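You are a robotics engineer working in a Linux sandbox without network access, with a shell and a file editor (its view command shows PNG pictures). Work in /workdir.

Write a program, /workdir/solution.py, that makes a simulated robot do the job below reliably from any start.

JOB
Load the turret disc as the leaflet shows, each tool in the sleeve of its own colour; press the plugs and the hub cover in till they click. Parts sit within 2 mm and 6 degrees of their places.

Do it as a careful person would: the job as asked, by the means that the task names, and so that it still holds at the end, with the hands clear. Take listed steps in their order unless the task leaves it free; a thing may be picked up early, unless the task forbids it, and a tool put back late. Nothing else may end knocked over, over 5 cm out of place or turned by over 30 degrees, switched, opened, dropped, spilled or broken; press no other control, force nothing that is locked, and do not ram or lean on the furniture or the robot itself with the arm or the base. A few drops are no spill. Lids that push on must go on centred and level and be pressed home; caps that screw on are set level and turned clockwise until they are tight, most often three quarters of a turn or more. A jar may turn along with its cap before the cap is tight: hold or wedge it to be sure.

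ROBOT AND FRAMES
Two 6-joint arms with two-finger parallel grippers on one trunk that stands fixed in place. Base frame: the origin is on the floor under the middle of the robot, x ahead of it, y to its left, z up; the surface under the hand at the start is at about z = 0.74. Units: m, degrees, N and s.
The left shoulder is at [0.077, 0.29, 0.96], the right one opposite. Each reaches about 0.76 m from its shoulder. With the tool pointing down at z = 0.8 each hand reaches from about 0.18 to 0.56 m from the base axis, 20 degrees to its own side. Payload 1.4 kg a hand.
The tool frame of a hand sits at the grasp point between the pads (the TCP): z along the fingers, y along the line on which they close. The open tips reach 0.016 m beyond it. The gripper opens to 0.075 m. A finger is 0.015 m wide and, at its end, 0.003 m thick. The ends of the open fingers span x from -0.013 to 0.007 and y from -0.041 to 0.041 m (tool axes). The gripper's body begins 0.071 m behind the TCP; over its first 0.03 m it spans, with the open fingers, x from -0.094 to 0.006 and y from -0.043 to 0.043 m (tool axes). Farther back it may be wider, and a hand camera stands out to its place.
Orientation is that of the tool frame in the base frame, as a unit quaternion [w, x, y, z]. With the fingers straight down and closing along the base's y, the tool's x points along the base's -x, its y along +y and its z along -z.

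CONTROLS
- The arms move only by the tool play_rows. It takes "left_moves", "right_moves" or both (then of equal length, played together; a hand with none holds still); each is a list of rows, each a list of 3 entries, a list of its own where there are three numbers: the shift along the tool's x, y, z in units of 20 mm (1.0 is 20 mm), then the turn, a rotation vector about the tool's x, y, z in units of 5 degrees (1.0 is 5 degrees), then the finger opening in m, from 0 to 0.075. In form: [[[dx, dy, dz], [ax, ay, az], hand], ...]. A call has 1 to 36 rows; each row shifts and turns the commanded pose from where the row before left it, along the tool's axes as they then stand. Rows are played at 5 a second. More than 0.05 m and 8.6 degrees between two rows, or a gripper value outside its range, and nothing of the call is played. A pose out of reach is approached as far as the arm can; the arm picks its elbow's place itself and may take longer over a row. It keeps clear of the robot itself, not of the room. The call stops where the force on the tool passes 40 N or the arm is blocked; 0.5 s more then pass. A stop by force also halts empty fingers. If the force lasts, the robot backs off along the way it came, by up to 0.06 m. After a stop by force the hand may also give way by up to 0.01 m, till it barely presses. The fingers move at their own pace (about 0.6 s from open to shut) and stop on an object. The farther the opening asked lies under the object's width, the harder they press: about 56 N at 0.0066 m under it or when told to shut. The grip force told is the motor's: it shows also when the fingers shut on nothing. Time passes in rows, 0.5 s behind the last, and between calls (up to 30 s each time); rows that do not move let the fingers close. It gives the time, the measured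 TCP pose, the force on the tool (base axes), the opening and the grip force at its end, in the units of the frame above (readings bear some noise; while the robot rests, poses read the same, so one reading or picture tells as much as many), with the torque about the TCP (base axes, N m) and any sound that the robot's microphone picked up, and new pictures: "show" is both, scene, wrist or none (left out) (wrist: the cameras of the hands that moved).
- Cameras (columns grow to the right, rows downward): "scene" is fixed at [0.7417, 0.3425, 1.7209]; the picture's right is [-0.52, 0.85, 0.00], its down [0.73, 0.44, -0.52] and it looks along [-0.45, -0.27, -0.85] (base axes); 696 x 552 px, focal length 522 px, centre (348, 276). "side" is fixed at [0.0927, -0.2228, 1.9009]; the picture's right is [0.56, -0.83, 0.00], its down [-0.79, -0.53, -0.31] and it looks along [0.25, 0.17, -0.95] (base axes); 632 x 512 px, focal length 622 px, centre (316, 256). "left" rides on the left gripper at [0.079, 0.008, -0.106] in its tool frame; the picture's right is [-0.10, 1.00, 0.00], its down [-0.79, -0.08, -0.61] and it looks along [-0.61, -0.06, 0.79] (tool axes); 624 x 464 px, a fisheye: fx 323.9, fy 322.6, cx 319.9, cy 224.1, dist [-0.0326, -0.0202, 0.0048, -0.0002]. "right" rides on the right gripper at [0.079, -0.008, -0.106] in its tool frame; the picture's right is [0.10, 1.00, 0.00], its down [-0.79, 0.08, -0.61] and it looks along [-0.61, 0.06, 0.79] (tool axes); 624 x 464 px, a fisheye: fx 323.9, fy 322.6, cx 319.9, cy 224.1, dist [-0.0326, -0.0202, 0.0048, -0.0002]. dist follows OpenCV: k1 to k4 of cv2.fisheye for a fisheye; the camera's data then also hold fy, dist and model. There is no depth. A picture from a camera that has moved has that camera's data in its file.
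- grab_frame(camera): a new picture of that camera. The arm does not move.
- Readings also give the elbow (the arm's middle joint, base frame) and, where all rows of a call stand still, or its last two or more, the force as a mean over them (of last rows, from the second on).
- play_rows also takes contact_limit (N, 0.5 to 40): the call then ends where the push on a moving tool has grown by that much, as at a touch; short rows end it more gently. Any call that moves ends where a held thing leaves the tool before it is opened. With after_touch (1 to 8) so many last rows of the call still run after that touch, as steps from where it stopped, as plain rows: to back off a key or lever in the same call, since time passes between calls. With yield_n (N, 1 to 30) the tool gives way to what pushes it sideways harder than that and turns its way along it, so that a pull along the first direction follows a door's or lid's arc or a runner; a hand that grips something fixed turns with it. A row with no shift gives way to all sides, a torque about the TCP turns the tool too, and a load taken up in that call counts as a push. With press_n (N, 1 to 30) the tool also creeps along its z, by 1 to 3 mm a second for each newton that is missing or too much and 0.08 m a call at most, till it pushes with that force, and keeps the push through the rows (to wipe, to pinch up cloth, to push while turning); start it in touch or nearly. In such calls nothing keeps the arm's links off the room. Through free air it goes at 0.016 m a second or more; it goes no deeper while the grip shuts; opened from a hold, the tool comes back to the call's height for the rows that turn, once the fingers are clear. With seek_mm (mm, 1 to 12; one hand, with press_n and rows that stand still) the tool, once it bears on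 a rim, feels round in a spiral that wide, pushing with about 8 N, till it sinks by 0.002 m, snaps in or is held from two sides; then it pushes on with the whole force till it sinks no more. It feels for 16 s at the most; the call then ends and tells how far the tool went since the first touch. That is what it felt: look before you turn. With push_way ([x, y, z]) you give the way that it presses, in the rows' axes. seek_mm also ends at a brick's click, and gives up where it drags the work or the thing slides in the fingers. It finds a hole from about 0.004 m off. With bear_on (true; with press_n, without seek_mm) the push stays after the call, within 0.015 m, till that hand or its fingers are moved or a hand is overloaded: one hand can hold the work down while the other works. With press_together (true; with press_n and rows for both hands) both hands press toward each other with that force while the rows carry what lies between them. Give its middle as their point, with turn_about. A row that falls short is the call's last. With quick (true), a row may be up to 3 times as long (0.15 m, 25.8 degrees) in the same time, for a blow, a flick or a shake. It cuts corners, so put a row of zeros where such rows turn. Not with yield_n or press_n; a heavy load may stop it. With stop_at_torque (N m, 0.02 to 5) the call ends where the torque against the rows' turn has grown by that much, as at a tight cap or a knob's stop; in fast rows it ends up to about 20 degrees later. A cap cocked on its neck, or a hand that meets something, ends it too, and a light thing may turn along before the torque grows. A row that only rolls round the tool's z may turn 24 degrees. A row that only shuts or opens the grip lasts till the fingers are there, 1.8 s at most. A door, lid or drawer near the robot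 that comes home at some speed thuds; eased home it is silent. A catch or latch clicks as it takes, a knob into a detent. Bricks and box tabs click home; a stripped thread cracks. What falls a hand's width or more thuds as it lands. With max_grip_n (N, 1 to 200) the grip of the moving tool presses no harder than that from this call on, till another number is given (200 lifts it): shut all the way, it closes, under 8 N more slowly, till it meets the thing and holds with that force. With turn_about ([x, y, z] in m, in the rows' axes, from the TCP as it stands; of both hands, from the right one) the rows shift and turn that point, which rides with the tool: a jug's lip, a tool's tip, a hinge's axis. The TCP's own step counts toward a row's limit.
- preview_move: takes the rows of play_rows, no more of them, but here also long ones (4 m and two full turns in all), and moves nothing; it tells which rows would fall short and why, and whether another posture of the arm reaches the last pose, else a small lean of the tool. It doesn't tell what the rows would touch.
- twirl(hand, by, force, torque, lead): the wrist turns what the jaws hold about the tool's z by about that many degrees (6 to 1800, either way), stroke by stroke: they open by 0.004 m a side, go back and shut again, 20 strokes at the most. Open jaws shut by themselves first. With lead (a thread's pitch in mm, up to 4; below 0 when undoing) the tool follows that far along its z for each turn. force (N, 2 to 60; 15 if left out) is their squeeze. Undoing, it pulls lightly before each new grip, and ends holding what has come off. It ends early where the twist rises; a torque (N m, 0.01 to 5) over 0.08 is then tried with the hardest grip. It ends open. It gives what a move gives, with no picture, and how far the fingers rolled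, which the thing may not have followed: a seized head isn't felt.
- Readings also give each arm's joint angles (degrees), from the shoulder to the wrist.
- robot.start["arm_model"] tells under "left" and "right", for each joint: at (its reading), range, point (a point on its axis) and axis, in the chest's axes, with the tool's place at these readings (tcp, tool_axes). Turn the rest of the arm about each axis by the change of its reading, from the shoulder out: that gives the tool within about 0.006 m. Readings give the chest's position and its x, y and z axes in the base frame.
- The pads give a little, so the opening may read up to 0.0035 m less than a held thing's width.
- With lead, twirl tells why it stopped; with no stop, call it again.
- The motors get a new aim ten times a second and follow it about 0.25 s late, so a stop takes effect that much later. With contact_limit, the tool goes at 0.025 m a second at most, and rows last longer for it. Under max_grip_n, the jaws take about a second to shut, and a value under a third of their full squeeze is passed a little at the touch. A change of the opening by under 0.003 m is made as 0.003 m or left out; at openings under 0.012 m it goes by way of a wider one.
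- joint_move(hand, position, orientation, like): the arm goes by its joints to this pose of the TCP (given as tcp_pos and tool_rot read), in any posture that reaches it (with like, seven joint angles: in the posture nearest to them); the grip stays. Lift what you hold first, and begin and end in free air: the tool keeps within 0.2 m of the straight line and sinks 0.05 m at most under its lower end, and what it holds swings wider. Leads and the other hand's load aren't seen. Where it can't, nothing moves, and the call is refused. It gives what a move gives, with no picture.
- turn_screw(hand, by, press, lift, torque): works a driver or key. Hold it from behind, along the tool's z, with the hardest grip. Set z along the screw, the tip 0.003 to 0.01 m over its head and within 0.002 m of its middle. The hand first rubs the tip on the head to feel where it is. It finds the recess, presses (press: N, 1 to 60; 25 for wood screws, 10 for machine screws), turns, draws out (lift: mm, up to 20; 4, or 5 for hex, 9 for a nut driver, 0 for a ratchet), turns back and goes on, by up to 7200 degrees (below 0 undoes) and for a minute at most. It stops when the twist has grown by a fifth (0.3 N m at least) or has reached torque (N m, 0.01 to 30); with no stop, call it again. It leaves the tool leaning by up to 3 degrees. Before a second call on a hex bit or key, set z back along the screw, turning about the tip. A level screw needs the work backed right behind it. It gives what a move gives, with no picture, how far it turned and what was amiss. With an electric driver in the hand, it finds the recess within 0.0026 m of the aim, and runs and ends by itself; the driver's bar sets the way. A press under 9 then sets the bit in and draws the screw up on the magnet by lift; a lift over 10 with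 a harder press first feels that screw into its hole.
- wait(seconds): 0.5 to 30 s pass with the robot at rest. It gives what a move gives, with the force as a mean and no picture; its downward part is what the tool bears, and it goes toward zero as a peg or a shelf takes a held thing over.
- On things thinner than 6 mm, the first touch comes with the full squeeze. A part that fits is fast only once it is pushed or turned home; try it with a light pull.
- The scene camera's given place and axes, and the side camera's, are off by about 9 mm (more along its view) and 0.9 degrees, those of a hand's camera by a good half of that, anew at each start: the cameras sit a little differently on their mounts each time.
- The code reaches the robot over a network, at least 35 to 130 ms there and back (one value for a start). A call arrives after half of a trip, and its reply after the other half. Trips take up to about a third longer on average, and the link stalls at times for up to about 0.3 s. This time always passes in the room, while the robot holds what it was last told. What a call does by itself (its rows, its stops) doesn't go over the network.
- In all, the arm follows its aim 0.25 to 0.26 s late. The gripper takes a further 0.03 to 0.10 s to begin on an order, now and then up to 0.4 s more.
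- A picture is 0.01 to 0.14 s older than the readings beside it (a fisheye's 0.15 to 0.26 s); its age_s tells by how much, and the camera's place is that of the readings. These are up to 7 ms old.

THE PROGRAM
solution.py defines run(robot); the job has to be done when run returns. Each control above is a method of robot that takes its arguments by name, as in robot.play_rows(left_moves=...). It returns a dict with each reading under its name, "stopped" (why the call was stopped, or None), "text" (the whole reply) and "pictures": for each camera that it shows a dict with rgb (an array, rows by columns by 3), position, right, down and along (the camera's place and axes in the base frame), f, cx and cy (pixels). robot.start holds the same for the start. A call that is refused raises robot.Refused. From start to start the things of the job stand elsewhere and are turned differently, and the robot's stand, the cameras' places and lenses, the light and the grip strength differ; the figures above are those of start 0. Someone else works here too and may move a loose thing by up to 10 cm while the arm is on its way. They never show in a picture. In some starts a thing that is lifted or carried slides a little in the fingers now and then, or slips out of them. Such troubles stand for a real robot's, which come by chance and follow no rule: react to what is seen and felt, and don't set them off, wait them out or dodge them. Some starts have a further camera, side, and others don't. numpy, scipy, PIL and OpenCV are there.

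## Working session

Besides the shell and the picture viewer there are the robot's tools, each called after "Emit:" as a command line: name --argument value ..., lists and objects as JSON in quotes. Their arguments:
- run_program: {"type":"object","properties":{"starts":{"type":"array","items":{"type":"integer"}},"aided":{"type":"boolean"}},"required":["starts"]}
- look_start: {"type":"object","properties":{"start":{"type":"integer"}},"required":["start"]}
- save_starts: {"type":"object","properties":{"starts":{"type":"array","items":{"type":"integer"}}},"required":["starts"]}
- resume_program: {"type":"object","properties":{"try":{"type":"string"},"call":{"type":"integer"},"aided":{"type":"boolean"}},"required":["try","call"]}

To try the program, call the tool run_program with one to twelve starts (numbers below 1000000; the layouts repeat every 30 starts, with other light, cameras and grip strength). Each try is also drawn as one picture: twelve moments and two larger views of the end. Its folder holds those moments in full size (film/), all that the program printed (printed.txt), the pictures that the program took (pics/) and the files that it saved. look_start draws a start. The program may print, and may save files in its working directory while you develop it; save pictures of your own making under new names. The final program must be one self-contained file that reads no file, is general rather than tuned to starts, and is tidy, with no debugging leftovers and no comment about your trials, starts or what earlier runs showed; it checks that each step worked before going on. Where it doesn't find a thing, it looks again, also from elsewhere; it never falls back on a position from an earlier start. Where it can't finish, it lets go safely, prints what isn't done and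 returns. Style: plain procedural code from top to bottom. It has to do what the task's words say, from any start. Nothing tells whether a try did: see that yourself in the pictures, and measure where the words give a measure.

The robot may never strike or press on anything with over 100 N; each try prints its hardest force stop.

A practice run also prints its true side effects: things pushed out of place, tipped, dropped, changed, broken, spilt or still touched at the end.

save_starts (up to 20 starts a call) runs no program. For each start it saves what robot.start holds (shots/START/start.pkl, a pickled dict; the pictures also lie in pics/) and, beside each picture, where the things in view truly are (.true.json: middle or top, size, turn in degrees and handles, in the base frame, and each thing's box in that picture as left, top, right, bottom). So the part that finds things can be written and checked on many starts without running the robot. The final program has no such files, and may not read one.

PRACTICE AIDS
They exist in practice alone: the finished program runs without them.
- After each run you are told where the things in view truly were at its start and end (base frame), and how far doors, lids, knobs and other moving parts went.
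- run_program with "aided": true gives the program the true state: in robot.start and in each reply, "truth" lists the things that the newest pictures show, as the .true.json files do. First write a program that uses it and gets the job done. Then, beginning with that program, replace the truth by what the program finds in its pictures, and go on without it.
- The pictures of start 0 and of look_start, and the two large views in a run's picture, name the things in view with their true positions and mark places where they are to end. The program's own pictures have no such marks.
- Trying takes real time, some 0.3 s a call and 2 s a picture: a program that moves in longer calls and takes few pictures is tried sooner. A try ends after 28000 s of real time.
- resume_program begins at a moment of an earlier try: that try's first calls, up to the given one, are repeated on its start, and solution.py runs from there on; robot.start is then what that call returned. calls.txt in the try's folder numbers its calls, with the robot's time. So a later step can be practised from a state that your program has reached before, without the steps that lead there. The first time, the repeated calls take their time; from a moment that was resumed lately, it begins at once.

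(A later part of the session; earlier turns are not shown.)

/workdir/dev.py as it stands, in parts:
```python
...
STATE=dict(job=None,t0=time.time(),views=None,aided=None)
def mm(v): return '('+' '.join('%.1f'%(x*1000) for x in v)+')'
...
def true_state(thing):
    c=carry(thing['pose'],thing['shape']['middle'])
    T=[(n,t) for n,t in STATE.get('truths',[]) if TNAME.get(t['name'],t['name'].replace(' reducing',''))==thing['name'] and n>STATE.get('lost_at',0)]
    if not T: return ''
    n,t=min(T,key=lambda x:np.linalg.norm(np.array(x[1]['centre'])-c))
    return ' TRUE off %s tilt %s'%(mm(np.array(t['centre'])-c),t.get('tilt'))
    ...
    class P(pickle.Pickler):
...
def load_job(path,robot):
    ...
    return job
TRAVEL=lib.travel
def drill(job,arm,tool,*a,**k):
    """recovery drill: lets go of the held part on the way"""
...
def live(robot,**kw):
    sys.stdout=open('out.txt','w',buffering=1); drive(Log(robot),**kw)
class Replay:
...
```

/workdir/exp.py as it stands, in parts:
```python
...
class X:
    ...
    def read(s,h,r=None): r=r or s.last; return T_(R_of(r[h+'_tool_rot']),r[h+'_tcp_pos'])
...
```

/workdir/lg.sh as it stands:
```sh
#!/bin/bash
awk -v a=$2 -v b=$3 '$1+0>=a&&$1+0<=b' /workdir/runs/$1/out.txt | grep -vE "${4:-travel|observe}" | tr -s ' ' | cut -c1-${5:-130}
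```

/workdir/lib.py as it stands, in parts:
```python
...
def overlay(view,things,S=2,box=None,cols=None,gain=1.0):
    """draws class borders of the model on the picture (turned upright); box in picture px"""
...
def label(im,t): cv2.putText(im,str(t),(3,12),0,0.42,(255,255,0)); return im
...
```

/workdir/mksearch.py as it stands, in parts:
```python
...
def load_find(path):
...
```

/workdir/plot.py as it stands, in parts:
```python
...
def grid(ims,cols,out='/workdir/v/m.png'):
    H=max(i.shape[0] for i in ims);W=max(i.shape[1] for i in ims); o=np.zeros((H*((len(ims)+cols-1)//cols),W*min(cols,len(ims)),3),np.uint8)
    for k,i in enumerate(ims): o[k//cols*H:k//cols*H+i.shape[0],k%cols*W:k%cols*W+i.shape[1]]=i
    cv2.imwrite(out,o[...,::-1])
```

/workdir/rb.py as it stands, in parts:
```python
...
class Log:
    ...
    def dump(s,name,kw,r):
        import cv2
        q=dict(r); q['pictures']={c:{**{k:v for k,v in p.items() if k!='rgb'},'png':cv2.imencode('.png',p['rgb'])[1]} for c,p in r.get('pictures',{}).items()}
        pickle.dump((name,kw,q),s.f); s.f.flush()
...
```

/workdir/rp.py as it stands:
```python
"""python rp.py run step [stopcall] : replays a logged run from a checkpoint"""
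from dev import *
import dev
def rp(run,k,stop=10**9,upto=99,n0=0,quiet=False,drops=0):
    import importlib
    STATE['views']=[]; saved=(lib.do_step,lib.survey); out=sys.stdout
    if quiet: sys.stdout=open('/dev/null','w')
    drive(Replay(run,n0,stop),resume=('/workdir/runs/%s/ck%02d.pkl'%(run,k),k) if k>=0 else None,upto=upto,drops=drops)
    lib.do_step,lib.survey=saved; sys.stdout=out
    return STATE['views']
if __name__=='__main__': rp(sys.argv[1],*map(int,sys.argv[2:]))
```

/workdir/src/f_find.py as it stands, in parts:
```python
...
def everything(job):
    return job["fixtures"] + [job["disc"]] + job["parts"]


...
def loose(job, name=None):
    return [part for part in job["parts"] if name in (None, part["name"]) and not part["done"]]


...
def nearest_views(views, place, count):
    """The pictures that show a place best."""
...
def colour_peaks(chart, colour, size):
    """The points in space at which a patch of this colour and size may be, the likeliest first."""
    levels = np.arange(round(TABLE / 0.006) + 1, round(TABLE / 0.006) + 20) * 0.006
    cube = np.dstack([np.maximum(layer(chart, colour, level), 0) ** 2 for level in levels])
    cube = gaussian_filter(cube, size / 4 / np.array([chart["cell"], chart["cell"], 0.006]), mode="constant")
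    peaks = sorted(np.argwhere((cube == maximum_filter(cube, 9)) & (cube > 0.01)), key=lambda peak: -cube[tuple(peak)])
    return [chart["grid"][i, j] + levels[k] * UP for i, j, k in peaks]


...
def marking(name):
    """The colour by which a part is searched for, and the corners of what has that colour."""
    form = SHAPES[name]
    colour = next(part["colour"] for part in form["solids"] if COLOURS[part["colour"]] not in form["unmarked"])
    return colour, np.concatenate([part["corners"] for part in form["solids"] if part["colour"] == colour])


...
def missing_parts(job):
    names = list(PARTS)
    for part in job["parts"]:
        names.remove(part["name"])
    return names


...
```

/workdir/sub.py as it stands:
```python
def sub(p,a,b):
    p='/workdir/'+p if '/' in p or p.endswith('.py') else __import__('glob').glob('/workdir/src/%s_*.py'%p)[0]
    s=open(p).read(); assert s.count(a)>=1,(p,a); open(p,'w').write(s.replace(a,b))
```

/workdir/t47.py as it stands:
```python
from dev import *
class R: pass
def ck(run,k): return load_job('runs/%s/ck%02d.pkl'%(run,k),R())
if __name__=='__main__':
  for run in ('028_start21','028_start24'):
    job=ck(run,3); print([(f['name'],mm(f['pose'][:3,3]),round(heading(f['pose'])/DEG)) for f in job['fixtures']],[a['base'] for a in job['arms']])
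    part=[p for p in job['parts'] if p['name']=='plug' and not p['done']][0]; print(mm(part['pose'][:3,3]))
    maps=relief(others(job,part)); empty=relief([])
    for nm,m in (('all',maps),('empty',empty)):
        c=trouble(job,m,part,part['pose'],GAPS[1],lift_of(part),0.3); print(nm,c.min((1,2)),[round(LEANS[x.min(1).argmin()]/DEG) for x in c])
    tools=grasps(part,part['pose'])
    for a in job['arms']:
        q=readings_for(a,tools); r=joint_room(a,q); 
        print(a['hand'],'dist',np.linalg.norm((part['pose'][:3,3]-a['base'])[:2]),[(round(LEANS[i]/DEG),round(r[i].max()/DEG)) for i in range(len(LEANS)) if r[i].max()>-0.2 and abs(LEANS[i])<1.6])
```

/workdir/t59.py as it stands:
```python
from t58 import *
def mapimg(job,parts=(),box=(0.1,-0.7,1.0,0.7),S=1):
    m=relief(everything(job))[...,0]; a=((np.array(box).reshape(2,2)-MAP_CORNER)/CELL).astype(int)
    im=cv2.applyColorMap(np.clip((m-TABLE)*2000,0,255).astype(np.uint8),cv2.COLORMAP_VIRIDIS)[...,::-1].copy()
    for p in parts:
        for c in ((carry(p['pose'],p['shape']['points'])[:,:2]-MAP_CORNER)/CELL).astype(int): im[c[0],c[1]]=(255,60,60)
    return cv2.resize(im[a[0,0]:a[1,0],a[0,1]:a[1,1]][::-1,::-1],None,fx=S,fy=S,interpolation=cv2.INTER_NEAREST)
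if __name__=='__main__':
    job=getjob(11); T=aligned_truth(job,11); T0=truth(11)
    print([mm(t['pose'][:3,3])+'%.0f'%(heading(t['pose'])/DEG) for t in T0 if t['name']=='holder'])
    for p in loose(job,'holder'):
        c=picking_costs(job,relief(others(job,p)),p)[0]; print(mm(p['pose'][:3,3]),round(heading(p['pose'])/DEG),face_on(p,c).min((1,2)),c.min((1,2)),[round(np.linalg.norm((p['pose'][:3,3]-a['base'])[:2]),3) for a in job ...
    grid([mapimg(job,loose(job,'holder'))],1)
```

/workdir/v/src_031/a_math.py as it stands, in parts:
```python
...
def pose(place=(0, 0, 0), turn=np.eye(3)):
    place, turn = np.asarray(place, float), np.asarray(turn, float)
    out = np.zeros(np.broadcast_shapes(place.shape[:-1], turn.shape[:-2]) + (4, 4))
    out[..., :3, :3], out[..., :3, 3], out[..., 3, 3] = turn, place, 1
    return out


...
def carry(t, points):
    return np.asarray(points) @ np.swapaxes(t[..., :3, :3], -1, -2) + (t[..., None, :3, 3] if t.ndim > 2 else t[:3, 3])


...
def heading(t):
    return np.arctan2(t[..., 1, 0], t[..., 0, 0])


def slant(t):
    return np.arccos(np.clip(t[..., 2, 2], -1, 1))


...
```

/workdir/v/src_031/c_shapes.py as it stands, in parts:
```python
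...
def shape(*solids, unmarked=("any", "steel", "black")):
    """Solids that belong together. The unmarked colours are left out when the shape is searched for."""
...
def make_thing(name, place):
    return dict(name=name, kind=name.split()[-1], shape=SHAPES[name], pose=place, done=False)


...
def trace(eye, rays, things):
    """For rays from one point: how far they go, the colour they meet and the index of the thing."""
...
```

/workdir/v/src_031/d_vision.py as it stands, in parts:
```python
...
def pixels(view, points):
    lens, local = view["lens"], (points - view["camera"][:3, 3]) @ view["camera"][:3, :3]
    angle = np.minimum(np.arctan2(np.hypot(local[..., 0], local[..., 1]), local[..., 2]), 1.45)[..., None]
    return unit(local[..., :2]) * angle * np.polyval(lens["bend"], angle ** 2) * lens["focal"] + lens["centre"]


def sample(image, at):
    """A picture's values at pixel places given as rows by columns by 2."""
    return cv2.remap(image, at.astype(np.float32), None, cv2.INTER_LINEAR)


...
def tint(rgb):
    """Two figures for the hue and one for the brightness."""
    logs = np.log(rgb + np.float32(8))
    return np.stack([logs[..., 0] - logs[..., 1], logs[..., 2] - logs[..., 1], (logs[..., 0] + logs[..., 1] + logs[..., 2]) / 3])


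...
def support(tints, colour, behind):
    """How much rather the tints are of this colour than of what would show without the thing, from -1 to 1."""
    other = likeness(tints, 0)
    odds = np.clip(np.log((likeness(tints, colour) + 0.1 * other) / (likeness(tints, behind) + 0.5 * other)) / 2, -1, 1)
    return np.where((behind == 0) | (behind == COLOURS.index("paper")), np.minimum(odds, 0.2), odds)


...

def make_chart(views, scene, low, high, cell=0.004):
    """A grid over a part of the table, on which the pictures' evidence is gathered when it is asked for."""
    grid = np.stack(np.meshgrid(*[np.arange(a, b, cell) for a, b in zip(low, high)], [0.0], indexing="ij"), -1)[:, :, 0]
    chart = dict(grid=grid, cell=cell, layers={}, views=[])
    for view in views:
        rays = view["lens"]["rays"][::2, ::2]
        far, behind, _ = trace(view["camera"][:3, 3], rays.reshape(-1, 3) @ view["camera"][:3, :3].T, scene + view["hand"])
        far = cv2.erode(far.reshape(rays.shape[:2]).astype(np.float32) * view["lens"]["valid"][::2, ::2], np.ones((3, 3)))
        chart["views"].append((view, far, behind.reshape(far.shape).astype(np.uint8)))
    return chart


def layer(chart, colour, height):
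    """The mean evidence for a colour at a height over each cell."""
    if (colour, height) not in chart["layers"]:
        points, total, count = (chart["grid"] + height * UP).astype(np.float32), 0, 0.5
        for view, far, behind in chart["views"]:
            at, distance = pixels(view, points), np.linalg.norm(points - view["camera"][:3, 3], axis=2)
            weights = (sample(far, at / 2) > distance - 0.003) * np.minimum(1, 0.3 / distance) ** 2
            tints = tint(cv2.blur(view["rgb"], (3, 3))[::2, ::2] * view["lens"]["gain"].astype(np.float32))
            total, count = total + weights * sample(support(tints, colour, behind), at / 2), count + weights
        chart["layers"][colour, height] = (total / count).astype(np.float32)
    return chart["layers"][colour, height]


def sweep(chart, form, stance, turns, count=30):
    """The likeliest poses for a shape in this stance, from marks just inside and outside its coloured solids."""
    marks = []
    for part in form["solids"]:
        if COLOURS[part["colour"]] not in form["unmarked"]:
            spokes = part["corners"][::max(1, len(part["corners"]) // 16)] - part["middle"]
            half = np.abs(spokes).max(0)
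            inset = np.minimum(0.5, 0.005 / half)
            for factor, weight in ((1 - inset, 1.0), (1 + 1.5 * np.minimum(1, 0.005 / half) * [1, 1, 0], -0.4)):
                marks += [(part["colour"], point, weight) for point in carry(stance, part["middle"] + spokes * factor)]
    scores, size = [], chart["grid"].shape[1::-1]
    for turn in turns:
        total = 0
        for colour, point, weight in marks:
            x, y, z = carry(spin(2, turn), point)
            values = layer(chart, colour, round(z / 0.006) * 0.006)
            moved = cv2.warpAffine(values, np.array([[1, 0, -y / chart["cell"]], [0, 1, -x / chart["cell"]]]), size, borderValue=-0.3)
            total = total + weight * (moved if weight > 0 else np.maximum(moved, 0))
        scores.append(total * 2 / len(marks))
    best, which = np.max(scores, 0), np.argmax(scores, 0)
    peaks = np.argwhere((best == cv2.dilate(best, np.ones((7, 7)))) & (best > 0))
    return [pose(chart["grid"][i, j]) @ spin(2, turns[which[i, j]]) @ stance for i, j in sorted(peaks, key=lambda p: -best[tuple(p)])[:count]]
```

View /workdir/v/m.png

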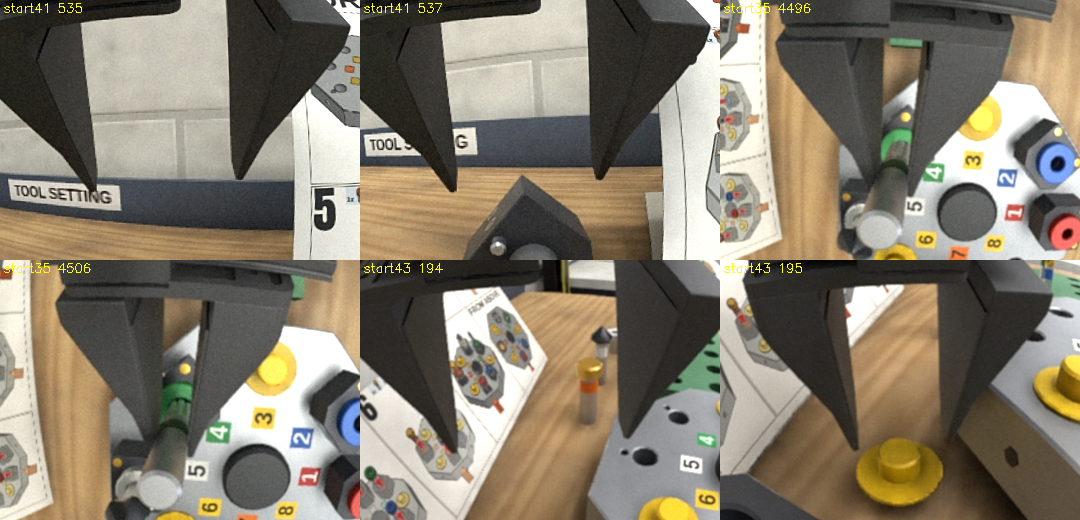

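```bash
cd /workdir && export OMP_NUM_THREADS=1 OPENBLAS_NUM_THREADS=1 && cat > t62.py <<'E'
from t59 import *
from t47 import ck
CASES=[('031_start58',9,'holder'),('031_start58',8,'holder'),('031_start43',9,'holder'),('031_start45',16,'orange tool'),('031_start45',9,'holder'),('031_start31',9,'holder'),('031_start31',10,'white sleeve'),('031_start33',17,'green tool')]
if __name__=='__main__':
  ims=[]
  for run,k,name in CASES:
    job=ck(run,k); P=loose(job,name)
    print(run,k,name,[(mm(carry(p['pose'],p['shape']['middle'])),round(slant(p['pose'])/DEG),round(p['rating'],2)) for p in P])
    c=P[0]['pose'][:2,3] if P else np.array([0.55,0.03]); ims.append(label(mapimg(job,P,(c[0]-0.15,c[1]-0.17,c[0]+0.15,c[1]+0.17),1.7),run[-7:]+' %d'%k))
  grid(ims,4)
E
python t62.py; ./lg.sh 031_start58 6596 6700 'travel|observe|missing|confirm|way \[|LOST|down|PLAN' 135 | head -12; ./lg.sh 031_start31 680 790 'travel|observe|missing|confirm|way \[|LOST|down' 135 | head
```

```text
031_start58 9 holder []
031_start58 8 holder [('(611.1 -71.0 762.5)', 85, np.float64(0.99))]
031_start43 9 holder [('(182.1 284.7 761.9)', 90, np.float64(0.98))]
031_start45 16 orange tool [('(447.0 223.8 752.3)', 86, np.float64(1.47))]
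031_start45 9 holder [('(147.7 308.7 775.1)', 180, np.float64(0.83))]
031_start31 9 holder [('(175.7 -1.6 771.6)', 163, np.float64(0.8))]
031_start31 10 white sleeve []
031_start33 17 green tool []
6596 seated? (0.1 -0.4 -0.1) [0.3 0.1 0.2] 0.79 0.80
6596 STEP 8 holder 0 sim 10017 real 9583 cpu 331
6599 SHOVE right c66.9 way-105 lean41 j3-6 -48,-58,31,58 tip(15.5 58.0 -8.8) at (611.0 -58.4 763.6)
6609 shoved (-8.4 -19.1 4.2)
6610 shoved (-8.7 -19.5 4.6)
6617 found holder (618.5 -119.6 758.1) tilt 78 rating 0.83 share 0.62 TRUE off (1.7 -1.3 -3.4) tilt 90
6620 SHOVE right c64.7 way-105 lean41 j3-6 -38,-69,21,19 tip(14.8 55.1 -9.4) at (611.4 -73.5 768.0)
6630 found holder (617.5 -120.5 760.2) tilt 81 rating 0.83 share 0.62 TRUE off (2.1 -0.7 -4.0) tilt 90
6633 SHOVE right c64.8 way-105 lean42 j3-6 -37,-69,21,19 tip(14.8 55.1 -9.0) at (611.3 -73.9 768.0)
6643 found holder (622.3 -115.4 752.2) tilt 73 rating 0.79 share 0.58 TRUE off (-0.2 -4.3 -0.5) tilt 90
6646 SHOVE right c64.0 way-120 lean33 j3-6 -36,-65,2,-77 tip(25.5 44.2 3.6) at (612.7 -70.9 766.2)
6653 found holder (617.6 -120.2 759.4) tilt 80 rating 0.84 share 0.61 TRUE off (2.1 -0.9 -3.6) tilt 90
 683 shut (-0.2 0.3 -0.8) width 30.6
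 686 DRILL white sleeve (560.8 17.5 869.6)
 687 ! None heard: thud
 694 found white sleeve (642.2 56.4 737.1) tilt 52 rating 0.86 share 0.54 TRUE off (-3.0 -15.6 6.9) tilt 82
 715 PLAN white sleeve 4 NONE
 715 SHOVE NONE
 721 found white sleeve (642.3 13.0 752.2) tilt 82 rating 0.73 share 0.59 TRUE off (2.8 -3.7 0.4) tilt 82
 742 PLAN white sleeve 4 NONE
 745 SHOVE right c69.9 way105 lean53 j3-6 -25,-95,16,15 tip(8.5 -31.9 -0.7) at (639.7 32.6 754.9)
 773 PLAN white sleeve 4 NONE
```

View /workdir/v/m.png

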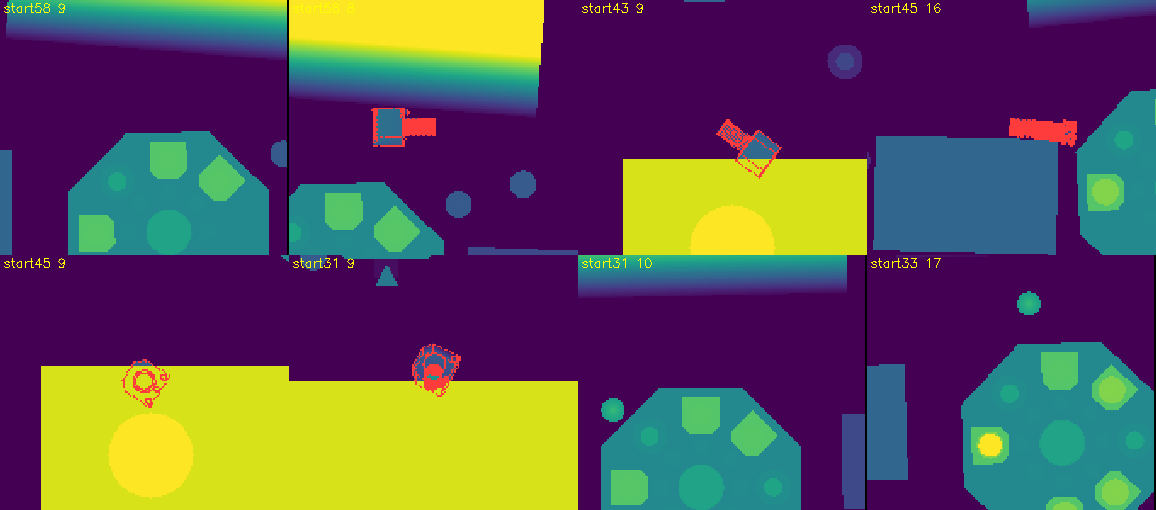

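```bash
cd /workdir && export OMP_NUM_THREADS=1 OPENBLAS_NUM_THREADS=1 && python - <<'E'
from sub import sub
sub('dev.py','''TRAVEL=lib.travel
''','''class SlimP(pickle.Pickler):
    def persistent_id(s,o):
        if isinstance(o,np.ndarray) and o.ndim==3 and o.shape[0]>400 or isinstance(o,dict) and 'solids' in o: return 0
def dump_case(job,tag,views,**extra):
    """saves a job's state with some views, for offline work"""
    if not STATE.get('dump'): return
    j={k:v for k,v in job.items() if k not in('robot','candidates','views')}; j['n']=job['robot'].n
    j['views']=[dict(v,jpg=cv2.imencode('.jpg',v['rgb'],[1,97,cv2.IMWRITE_JPEG_SAMPLING_FACTOR,cv2.IMWRITE_JPEG_SAMPLING_FACTOR_444])[1]) for v in views]
    j.update(extra,truths=[t for n,t in STATE.get('truths',[]) if n>STATE.get('lost_at',0)])
    SlimP(open('%s%s_%04d.pkl'%(STATE['dump'],tag,j['n']),'wb')).dump(j)
def load_case(path):
    class R: pass
    job=load_job(path,R())
    for v in job['views']: v['rgb']=cv2.imdecode(v.pop('jpg'),cv2.IMREAD_COLOR)
    if 'thing' in job: job['thing']['shape']=SHAPES[job['thing']['name']]
    STATE.update(truths=[(1,t) for t in job['truths']],lost_at=0)
    return job
FIND=lib.find_parts
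def find_and_dump(job,views,low,high):
    if job['parts'] and len(views)<12 or STATE.get('dump_all'): dump_case(job,'find',views,low=low,high=high)
    return FIND(job,views,low,high)
lib.find_parts=find_and_dump; lib.dump_case=dump_case
TRAVEL=lib.travel
''')
sub('dev.py',"    sys.stdout=open('out.txt','w',buffering=1);","    STATE['dump']='./'; sys.stdout=open('out.txt','w',buffering=1);")
E
mkdir -p ds2; cat > t63.py <<'E'
from rp import *
run,k,stop=sys.argv[1],int(sys.argv[2]),int(sys.argv[3]); STATE.update(dump='ds2/%s_'%run[-2:],dump_all=True)
rp(run,k,stop,quiet=True,drops=0.7)
E
export SRC=v/src_031; (python t63.py 031_start33 16 1170; python t63.py 031_start45 2 180;  python t63.py 031_start41 8 545) & (python t63.py 031_start35 16 4552; python t63.py 031_start58 8 6620; python t63.py 031_start31 9 695); wait; ls ds2
```

```text
31_find_0694.pkl
33_find_1169.pkl
35_find_4469.pkl
35_find_4490.pkl
35_find_4551.pkl
41_find_0544.pkl
45_find_0133.pkl
45_find_0156.pkl
45_find_0177.pkl
58_find_6617.pkl
```

```bash
cd /workdir && export OMP_NUM_THREADS=1 OPENBLAS_NUM_THREADS=1 && cat > t64.py <<'E'
from dev import *
def crops(V,place,things=(),n=3,R=45,S=3):
    out=[]
    for v in nearest_views(V,np.array(place),n)[::-1]:
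        u=pixels(v,np.array(place)).astype(int); x,y=np.clip(u[0],R,624-R),np.clip(u[1],R,464-R)
        out.append(overlay(v,list(things),S,(x-R,y-R,x+R,y+R),gain=1.3))
    return out
def D(c): return '%s %s t%.0f h%.0f r%.2f s%.2f'%(c['name'],mm(carry(c['pose'],c['shape']['middle'])),slant(c['pose'])/DEG,(np.arctan2(c['pose'][1,2],c['pose'][0,2]) if np.sin(slant(c['pose']))>0.1 else heading(c['pose']))/DEG,c['rating'],c['share'])
if __name__=='__main__':
  ims=[]
  for f,name in (('33_find_1169','green tool'),('35_find_4551','green tool')):
    job=load_case('ds2/%s.pkl'%f); V=job['views']; T=[t for t in job['truths'] if t['name']=='reamer']; print(T[-1:])
    job['candidates']=[]; FIND(job,V,job['low'],job['high'])
    for c in sorted([c for c in job['candidates'] if c['name']==name],key=lambda c:-c['rating'])[:3]: print(D(c))
    ims+=crops(V,T[-1]['centre'],n=4)
  grid(ims,4)
E
python t64.py
```

```text
[{'name': 'reamer', 'centre': [0.314, -0.166, 0.79], 'size': [0.015, 0.015, 0.1], 'yaw': -61.0, 'tilt': 0, 'foot_top_z': [0.74, 0.84]}]
green tool (484.3 -163.9 753.9) t98 h-89 r0.58 s0.43
green tool (461.5 -169.9 751.5) t85 h115 r0.45 s0.39
green tool (504.9 -275.5 838.5) t90 h-171 r0.27 s0.28
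[{'name': 'reamer', 'centre': [0.275, -0.217, 0.79], 'size': [0.015, 0.015, 0.1], 'yaw': -9.0, 'tilt': 180, 'foot_top_z': [0.74, 0.84]}]
```

View /workdir/v/m.png

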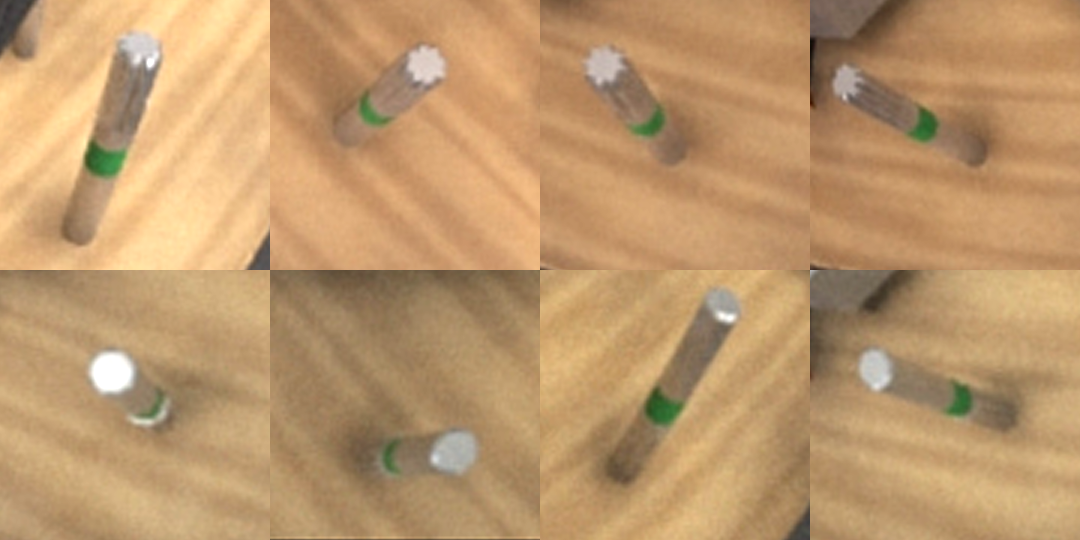

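```bash
cd /workdir && export OMP_NUM_THREADS=1 OPENBLAS_NUM_THREADS=1 && cat > t65.py <<'E'
from t64 import *
for f,name in (('33_find_1169','green tool'),('35_find_4551','green tool')):
    job=load_case('ds2/%s.pkl'%f); V=job['views']; c=np.array([t for t in job['truths'] if t['name']=='reamer'][-1]['centre'])
    print(missing_parts(job),job['low'],job['high'],[mm(p['pose'][:3,3])+p['name'] for p in job['parts'] if np.linalg.norm(p['pose'][:2,3]-c[:2])<0.06])
    chart=make_chart(V,everything(job),job['low'],job['high']); g=COLOURS.index('green')
    print([mm(p) for p in colour_peaks(chart,g,0.014)[:5]])
    ij=((c[:2]-job['low'])/0.004).astype(int); print([round(float(layer(chart,g,z*0.006)[ij[0]-3:ij[0]+4,ij[1]-3:ij[1]+4].max()),2) for z in range(128,136)])
    print([mm(p[:3,3]) for p in sweep(chart,SHAPES[name],pose([0,0,TABLE]),[0.0])[:5]])
    for v in nearest_views(V,c,4):
        u=pixels(v,c).astype(int); r=v['rgb'][u[1]-12:u[1]+12,u[0]-12:u[0]+12].reshape(-1,3)*v['lens']['gain']; r=r[np.argsort(r[:,0]/r[:,1])[:12]]
        print(r.mean(0).round(),support(tint(r),g,np.full(12,1)).mean().round(2),end='; ')
    print()
E
python t65.py
```

```text
['plug', 'white sleeve', 'green tool'] [ 0.117 -0.354] [0.517 0.046] []
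['(464.9 -178.3 756.0)', '(508.9 -178.3 756.0)', '(508.9 -274.3 834.0)', '(484.9 -206.3 828.0)', '(516.9 -338.3 828.0)']
[-0.46, -0.38, 0.06, 0.37, -0.02, -0.16, -0.35, -0.42]
['(508.9 -182.3 740.0)', '(444.9 -190.3 740.0)', '(468.9 -274.3 740.0)']
[33. 80. 38.] 1.0; [44. 83. 41.] 0.84; [ 66. 102.  58.] 0.16; [38. 87. 44.] 1.0; 
['orange tool', 'green tool'] [ 0.071 -0.41 ] [ 0.471 -0.01 ] []
[]
[-0.51, -0.46, -0.06, -0.27, -0.26, -0.29, -0.6, -0.81]
[]
[38. 77. 38.] 1.0; [33. 77. 36.] 1.0; [58. 76. 46.] -0.57; [75. 87. 62.] -0.66; 
```

```bash
cd /workdir && export OMP_NUM_THREADS=1 OPENBLAS_NUM_THREADS=1 && python - <<'E'
from sub import sub
s=open('src/d_vision.py').read()
a=s.index('def make_chart('); b=s.index('def sweep(')
s=s[:a]+'''def make_chart(views, scene, low, high, cell=0.004):
    """A grid over a part of the table, on which the pictures' evidence is gathered when it is asked for."""
    grid = np.stack(np.meshgrid(*[np.arange(a, b, cell) for a, b in zip(low, high)], [0.0], indexing="ij"), -1)[:, :, 0]
    chart = dict(grid=grid, cell=cell, votes={}, layers={}, views=[])
    for view in views:
        rays = view["lens"]["rays"][::2, ::2]
        far, behind, _ = trace(view["camera"][:3, 3], rays.reshape(-1, 3) @ view["camera"][:3, :3].T, scene + view["hand"])
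        far = cv2.erode(far.reshape(rays.shape[:2]).astype(np.float32) * view["lens"]["valid"][::2, ::2], np.ones((3, 3)))
        tints = tint(cv2.blur(view["rgb"], (3, 3))[::2, ::2] * view["lens"]["gain"].astype(np.float32))
        chart["views"].append((view, far, behind.reshape(far.shape).astype(np.uint8), tints))
    return chart


def gather(chart, images, height):
    """The mean of these images, one for each picture, at a height over each cell."""
    points, total, count = (chart["grid"] + height * UP).astype(np.float32), 0, 0.5
    for (view, far, *_), image in zip(chart["views"], images):
        at, away = pixels(view, points), np.linalg.norm(points - view["camera"][:3, 3], axis=2)
        weights = (sample(far, at / 2) > away - 0.003) * np.minimum(1, 0.3 / away) ** 2
        total, count = total + weights * sample(image, at / 2), count + weights
    return (total / count).astype(np.float32)


def layer(chart, colour, height):
    """The mean evidence for a colour at a height over each cell."""
    if colour not in chart["votes"]:
        chart["votes"][colour] = [support(tints, colour, behind) for *_, behind, tints in chart["views"]]
    if (colour, height) not in chart["layers"]:
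        chart["layers"][colour, height] = gather(chart, chart["votes"][colour], height)
    return chart["layers"][colour, height]


'''+s[b:]
open('src/d_vision.py','w').write(s)
sub('f','''    levels = np.arange(round(TABLE / 0.006) + 1, round(TABLE / 0.006) + 20) * 0.006
    cube = np.dstack([np.maximum(layer(chart, colour, level), 0) ** 2 for level in levels])
''','''    levels, patches = TABLE + np.arange(1, 21) * 0.006, []
    for *_, behind, tints in chart["views"]:
        votes = np.min([support(tints, colour, np.roll(behind, shift, (0, 1))) for shift in ((0, 0), (2, 0), (-2, 0), (0, 2), (0, -2))], 0)
        patches.append(cv2.dilate(np.maximum(votes, 0), np.ones((3, 3))))
    cube = np.dstack([gather(chart, patches, level) ** 3 for level in levels])
''')
E
cat > t66.py <<'E'
"""re-evaluates saved searches"""
from t64 import *
import io,contextlib
from mksearch import load_find
for f in sys.argv[1:]:
    if 'ds/' in f: job,V,low,high=load_find(f); STATE['truths']=[]; was=[D(c) for c in job['after'][len(job['parts']):]]
    else: job=load_case(f); V,low,high=job['views'],job['low'],job['high']; was=''
    t=time.time(); n=len(job['parts'])
    with contextlib.redirect_stdout(io.StringIO()): FIND(job,V,low,high)
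    print(f[-16:-4],len(V),'%.0fs'%(time.time()-t),[D(c)+true_state(c) for c in job['parts'][n:]],'MISSING '+str(missing_parts(job)) if missing_parts(job) else '',was,flush=True)
E
(python t66.py ds2/*.pkl > v/a.txt 2>&1 & python t66.py ds/find_*.pkl > v/b.txt 2>&1; wait; cat v/a.txt v/b.txt | cut -c1-200)
```

```text
31_find_0694 5 8s [] MISSING ['plug', 'white sleeve'] 
33_find_1169 5 18s [] MISSING ['plug', 'white sleeve', 'green tool'] 
35_find_4469 5 4s ['green tool (629.6 -362.8 747.2) t90 h133 r1.25 s0.70 TRUE off (-1.6 0.8 -0.2) tilt 90'] MISSING ['orange tool'] 
35_find_4490 20 5s [] MISSING ['orange tool'] 
35_find_4551 5 4s [] MISSING ['orange tool', 'green tool'] 
41_find_0544 5 17s ['holder (651.0 117.7 761.9) t90 h20 r1.30 s0.66 TRUE off (-6.0 11.3 2.1) tilt 90'] MISSING ['plug'] 
45_find_0133 5 0s ['plug (268.7 174.5 753.5) t0 h-0 r1.73 s0.85 TRUE off (171.3 -64.5 48.5) tilt 0']  
45_find_0156 5 1s [] MISSING ['plug'] 
45_find_0177 20 9s [] MISSING ['plug'] 
58_find_6617 5 10s ['holder (613.3 -85.7 765.4) t78 h99 r0.82 s0.61 TRUE off (1.7 -1.3 -3.4) tilt 90']  
Traceback (most recent call last):
  File "/workdir/t66.py", line 6, in <module>
    if 'ds/' in f: job,V,low,high=load_find(f); STATE['truths']=[]; was=[D(c) for c in job['after'][len(job['parts']):]]
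                                  ~~~~~~~~~^^^
  File "/workdir/mksearch.py", line 22, in load_find
    if run not in LENS: st=Replay(run).start; LENS[run]=[make_lens(st['pictures'][h]) for h in HANDS]
                           ~~~~~~^^^^^
  File "/workdir/dev.py", line 107, in __init__
    s.f=open('/workdir/runs/%s/log.pkl'%run,'rb'); s.start=s.next()[2]; s.n=n0; s.at=n0; s.stop=stop; s.Refused=KeyError
        ~~~~^^^^^^^^^^^^^^^^^^^^^^^^^^^^^^^^^^^^^
FileNotFoundError: [Errno 2] No such file or directory: '/workdir/runs/028_start19/log.pkl'
```

```bash
cd /workdir && export OMP_NUM_THREADS=1 OPENBLAS_NUM_THREADS=1 && sed -i "s#st=Replay(run).start;#st=pickle.load(open('shots/%s/start.pkl'%run.split('start')[1],'rb'));#" mksearch.py && cat > t65.py <<'E'
from t64 import *
ims=[]
for f,name,c in (('33_find_1169','green tool',(0.314,-0.166,0.79)),('35_find_4551','green tool',(0.275,-0.217,0.79)),('45_find_0177','plug',(0.405,0.438,0.753)),('31_find_0694','white sleeve',(0.643,0.027,0.755))):
    job=load_case('ds2/%s.pkl'%f); V=job['views']; c=np.array(c)
    chart=make_chart(V,everything(job),job['low'],job['high']); g,m=marking(name)
    P=colour_peaks(chart,g,np.ptp(m[:,0])); print(f,[mm(p) for p in P[:5]])
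    job['candidates']=[]; job['parts']+=[make_thing(n,pose([2,2,0])) for n in missing_parts(job) if n!=name]; FIND(job,V,job['low'],job['high'])
    C=sorted([c for c in job['candidates'] if c['name']==name],key=lambda c:-c['rating'])
    for x in C[:3]: print('  ',D(x))
    if name!='green tool': ims+=crops(V,c,C[:1],n=4)
grid(ims,4)
E
python t65.py
```

```text
33_find_1169 ['(464.9 -182.3 758.0)', '(508.9 -178.3 758.0)', '(508.9 -274.3 836.0)', '(316.9 -154.3 782.0)', '(512.9 -338.3 836.0)']Traceback (most recent call last):
  File "/workdir/t65.py", line 7, in <module>
    job['candidates']=[]; job['parts']+=[make_thing(n,pose([2,2,0])) for n in missing_parts(job) if n!=name]; FIND(job,V,job['low'],job['high'])
                                                                                                              ~~~~^^^^^^^^^^^^^^^^^^^^^^^^^^^^^^
  File "/workdir/src/f_find.py", line 206, in find_parts
    candidates = [thing for name in dict.fromkeys(names) for thing in guess(job, chart, views, name, names.count(name))]
                                                                      ~~~~~^^^^^^^^^^^^^^^^^^^^^^^^^^^^^^^^^^^^^^^^^^^^
  File "/workdir/src/f_find.py", line 182, in fallen_candidates
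    return filter(None, [tumbled_fit(job, views, name, peak) for peak in peaks[:count + 2]])
                         ~~~~~~~~~~~^^^^^^^^^^^^^^^^^^^^^^^^
  File "/workdir/src/f_find.py", line 167, in tumbled_fit
    ground, trials = cv2.erode(relief(scene)[..., 0], np.ones((3, 3))), []
                               ~~~~~~^^^^^^^
  File "/workdir/src/e_room.py", line 20, in relief
    heights[box] = np.maximum(heights[box], np.where(top > bottom, top, 0))
                   ~~~~~~~~~~^^^^^^^^^^^^^^^^^^^^^^^^^^^^^^^^^^^^^^^^^^^^^^
ValueError: operands could not be broadcast together with shapes (0,0) (13,13) 
```

View /workdir/v/m.png

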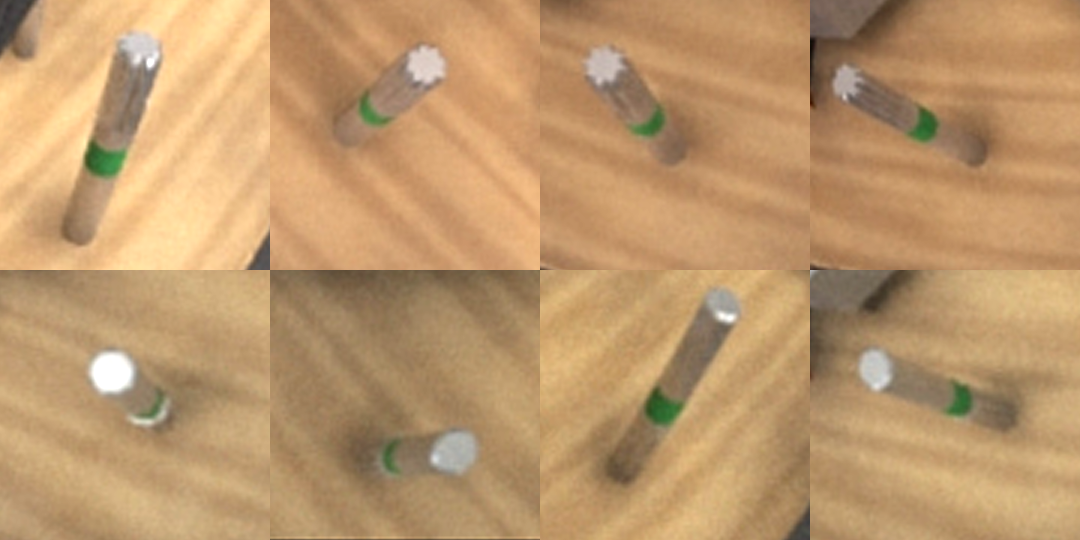

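```bash
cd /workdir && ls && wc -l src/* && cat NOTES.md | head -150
```

```text
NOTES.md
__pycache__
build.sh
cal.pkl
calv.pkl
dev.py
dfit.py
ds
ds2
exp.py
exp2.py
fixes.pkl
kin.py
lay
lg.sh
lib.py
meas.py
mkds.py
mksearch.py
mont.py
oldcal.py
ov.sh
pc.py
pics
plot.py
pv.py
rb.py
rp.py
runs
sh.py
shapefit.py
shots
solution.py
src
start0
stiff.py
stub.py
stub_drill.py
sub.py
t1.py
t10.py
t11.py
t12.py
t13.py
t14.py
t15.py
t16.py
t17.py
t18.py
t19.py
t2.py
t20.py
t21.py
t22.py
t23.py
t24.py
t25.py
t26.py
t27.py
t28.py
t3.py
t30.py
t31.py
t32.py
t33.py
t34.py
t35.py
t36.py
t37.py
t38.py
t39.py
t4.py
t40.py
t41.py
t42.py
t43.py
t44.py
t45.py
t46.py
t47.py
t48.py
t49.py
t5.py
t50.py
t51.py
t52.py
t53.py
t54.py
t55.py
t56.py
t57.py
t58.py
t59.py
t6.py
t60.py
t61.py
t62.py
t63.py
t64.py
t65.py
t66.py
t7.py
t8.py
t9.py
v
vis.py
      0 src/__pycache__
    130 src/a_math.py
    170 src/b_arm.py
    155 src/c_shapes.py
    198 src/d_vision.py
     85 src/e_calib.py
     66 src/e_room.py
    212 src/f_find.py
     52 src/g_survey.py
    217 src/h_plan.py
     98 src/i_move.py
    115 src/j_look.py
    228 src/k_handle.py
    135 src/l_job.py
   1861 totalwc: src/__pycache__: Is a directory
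```

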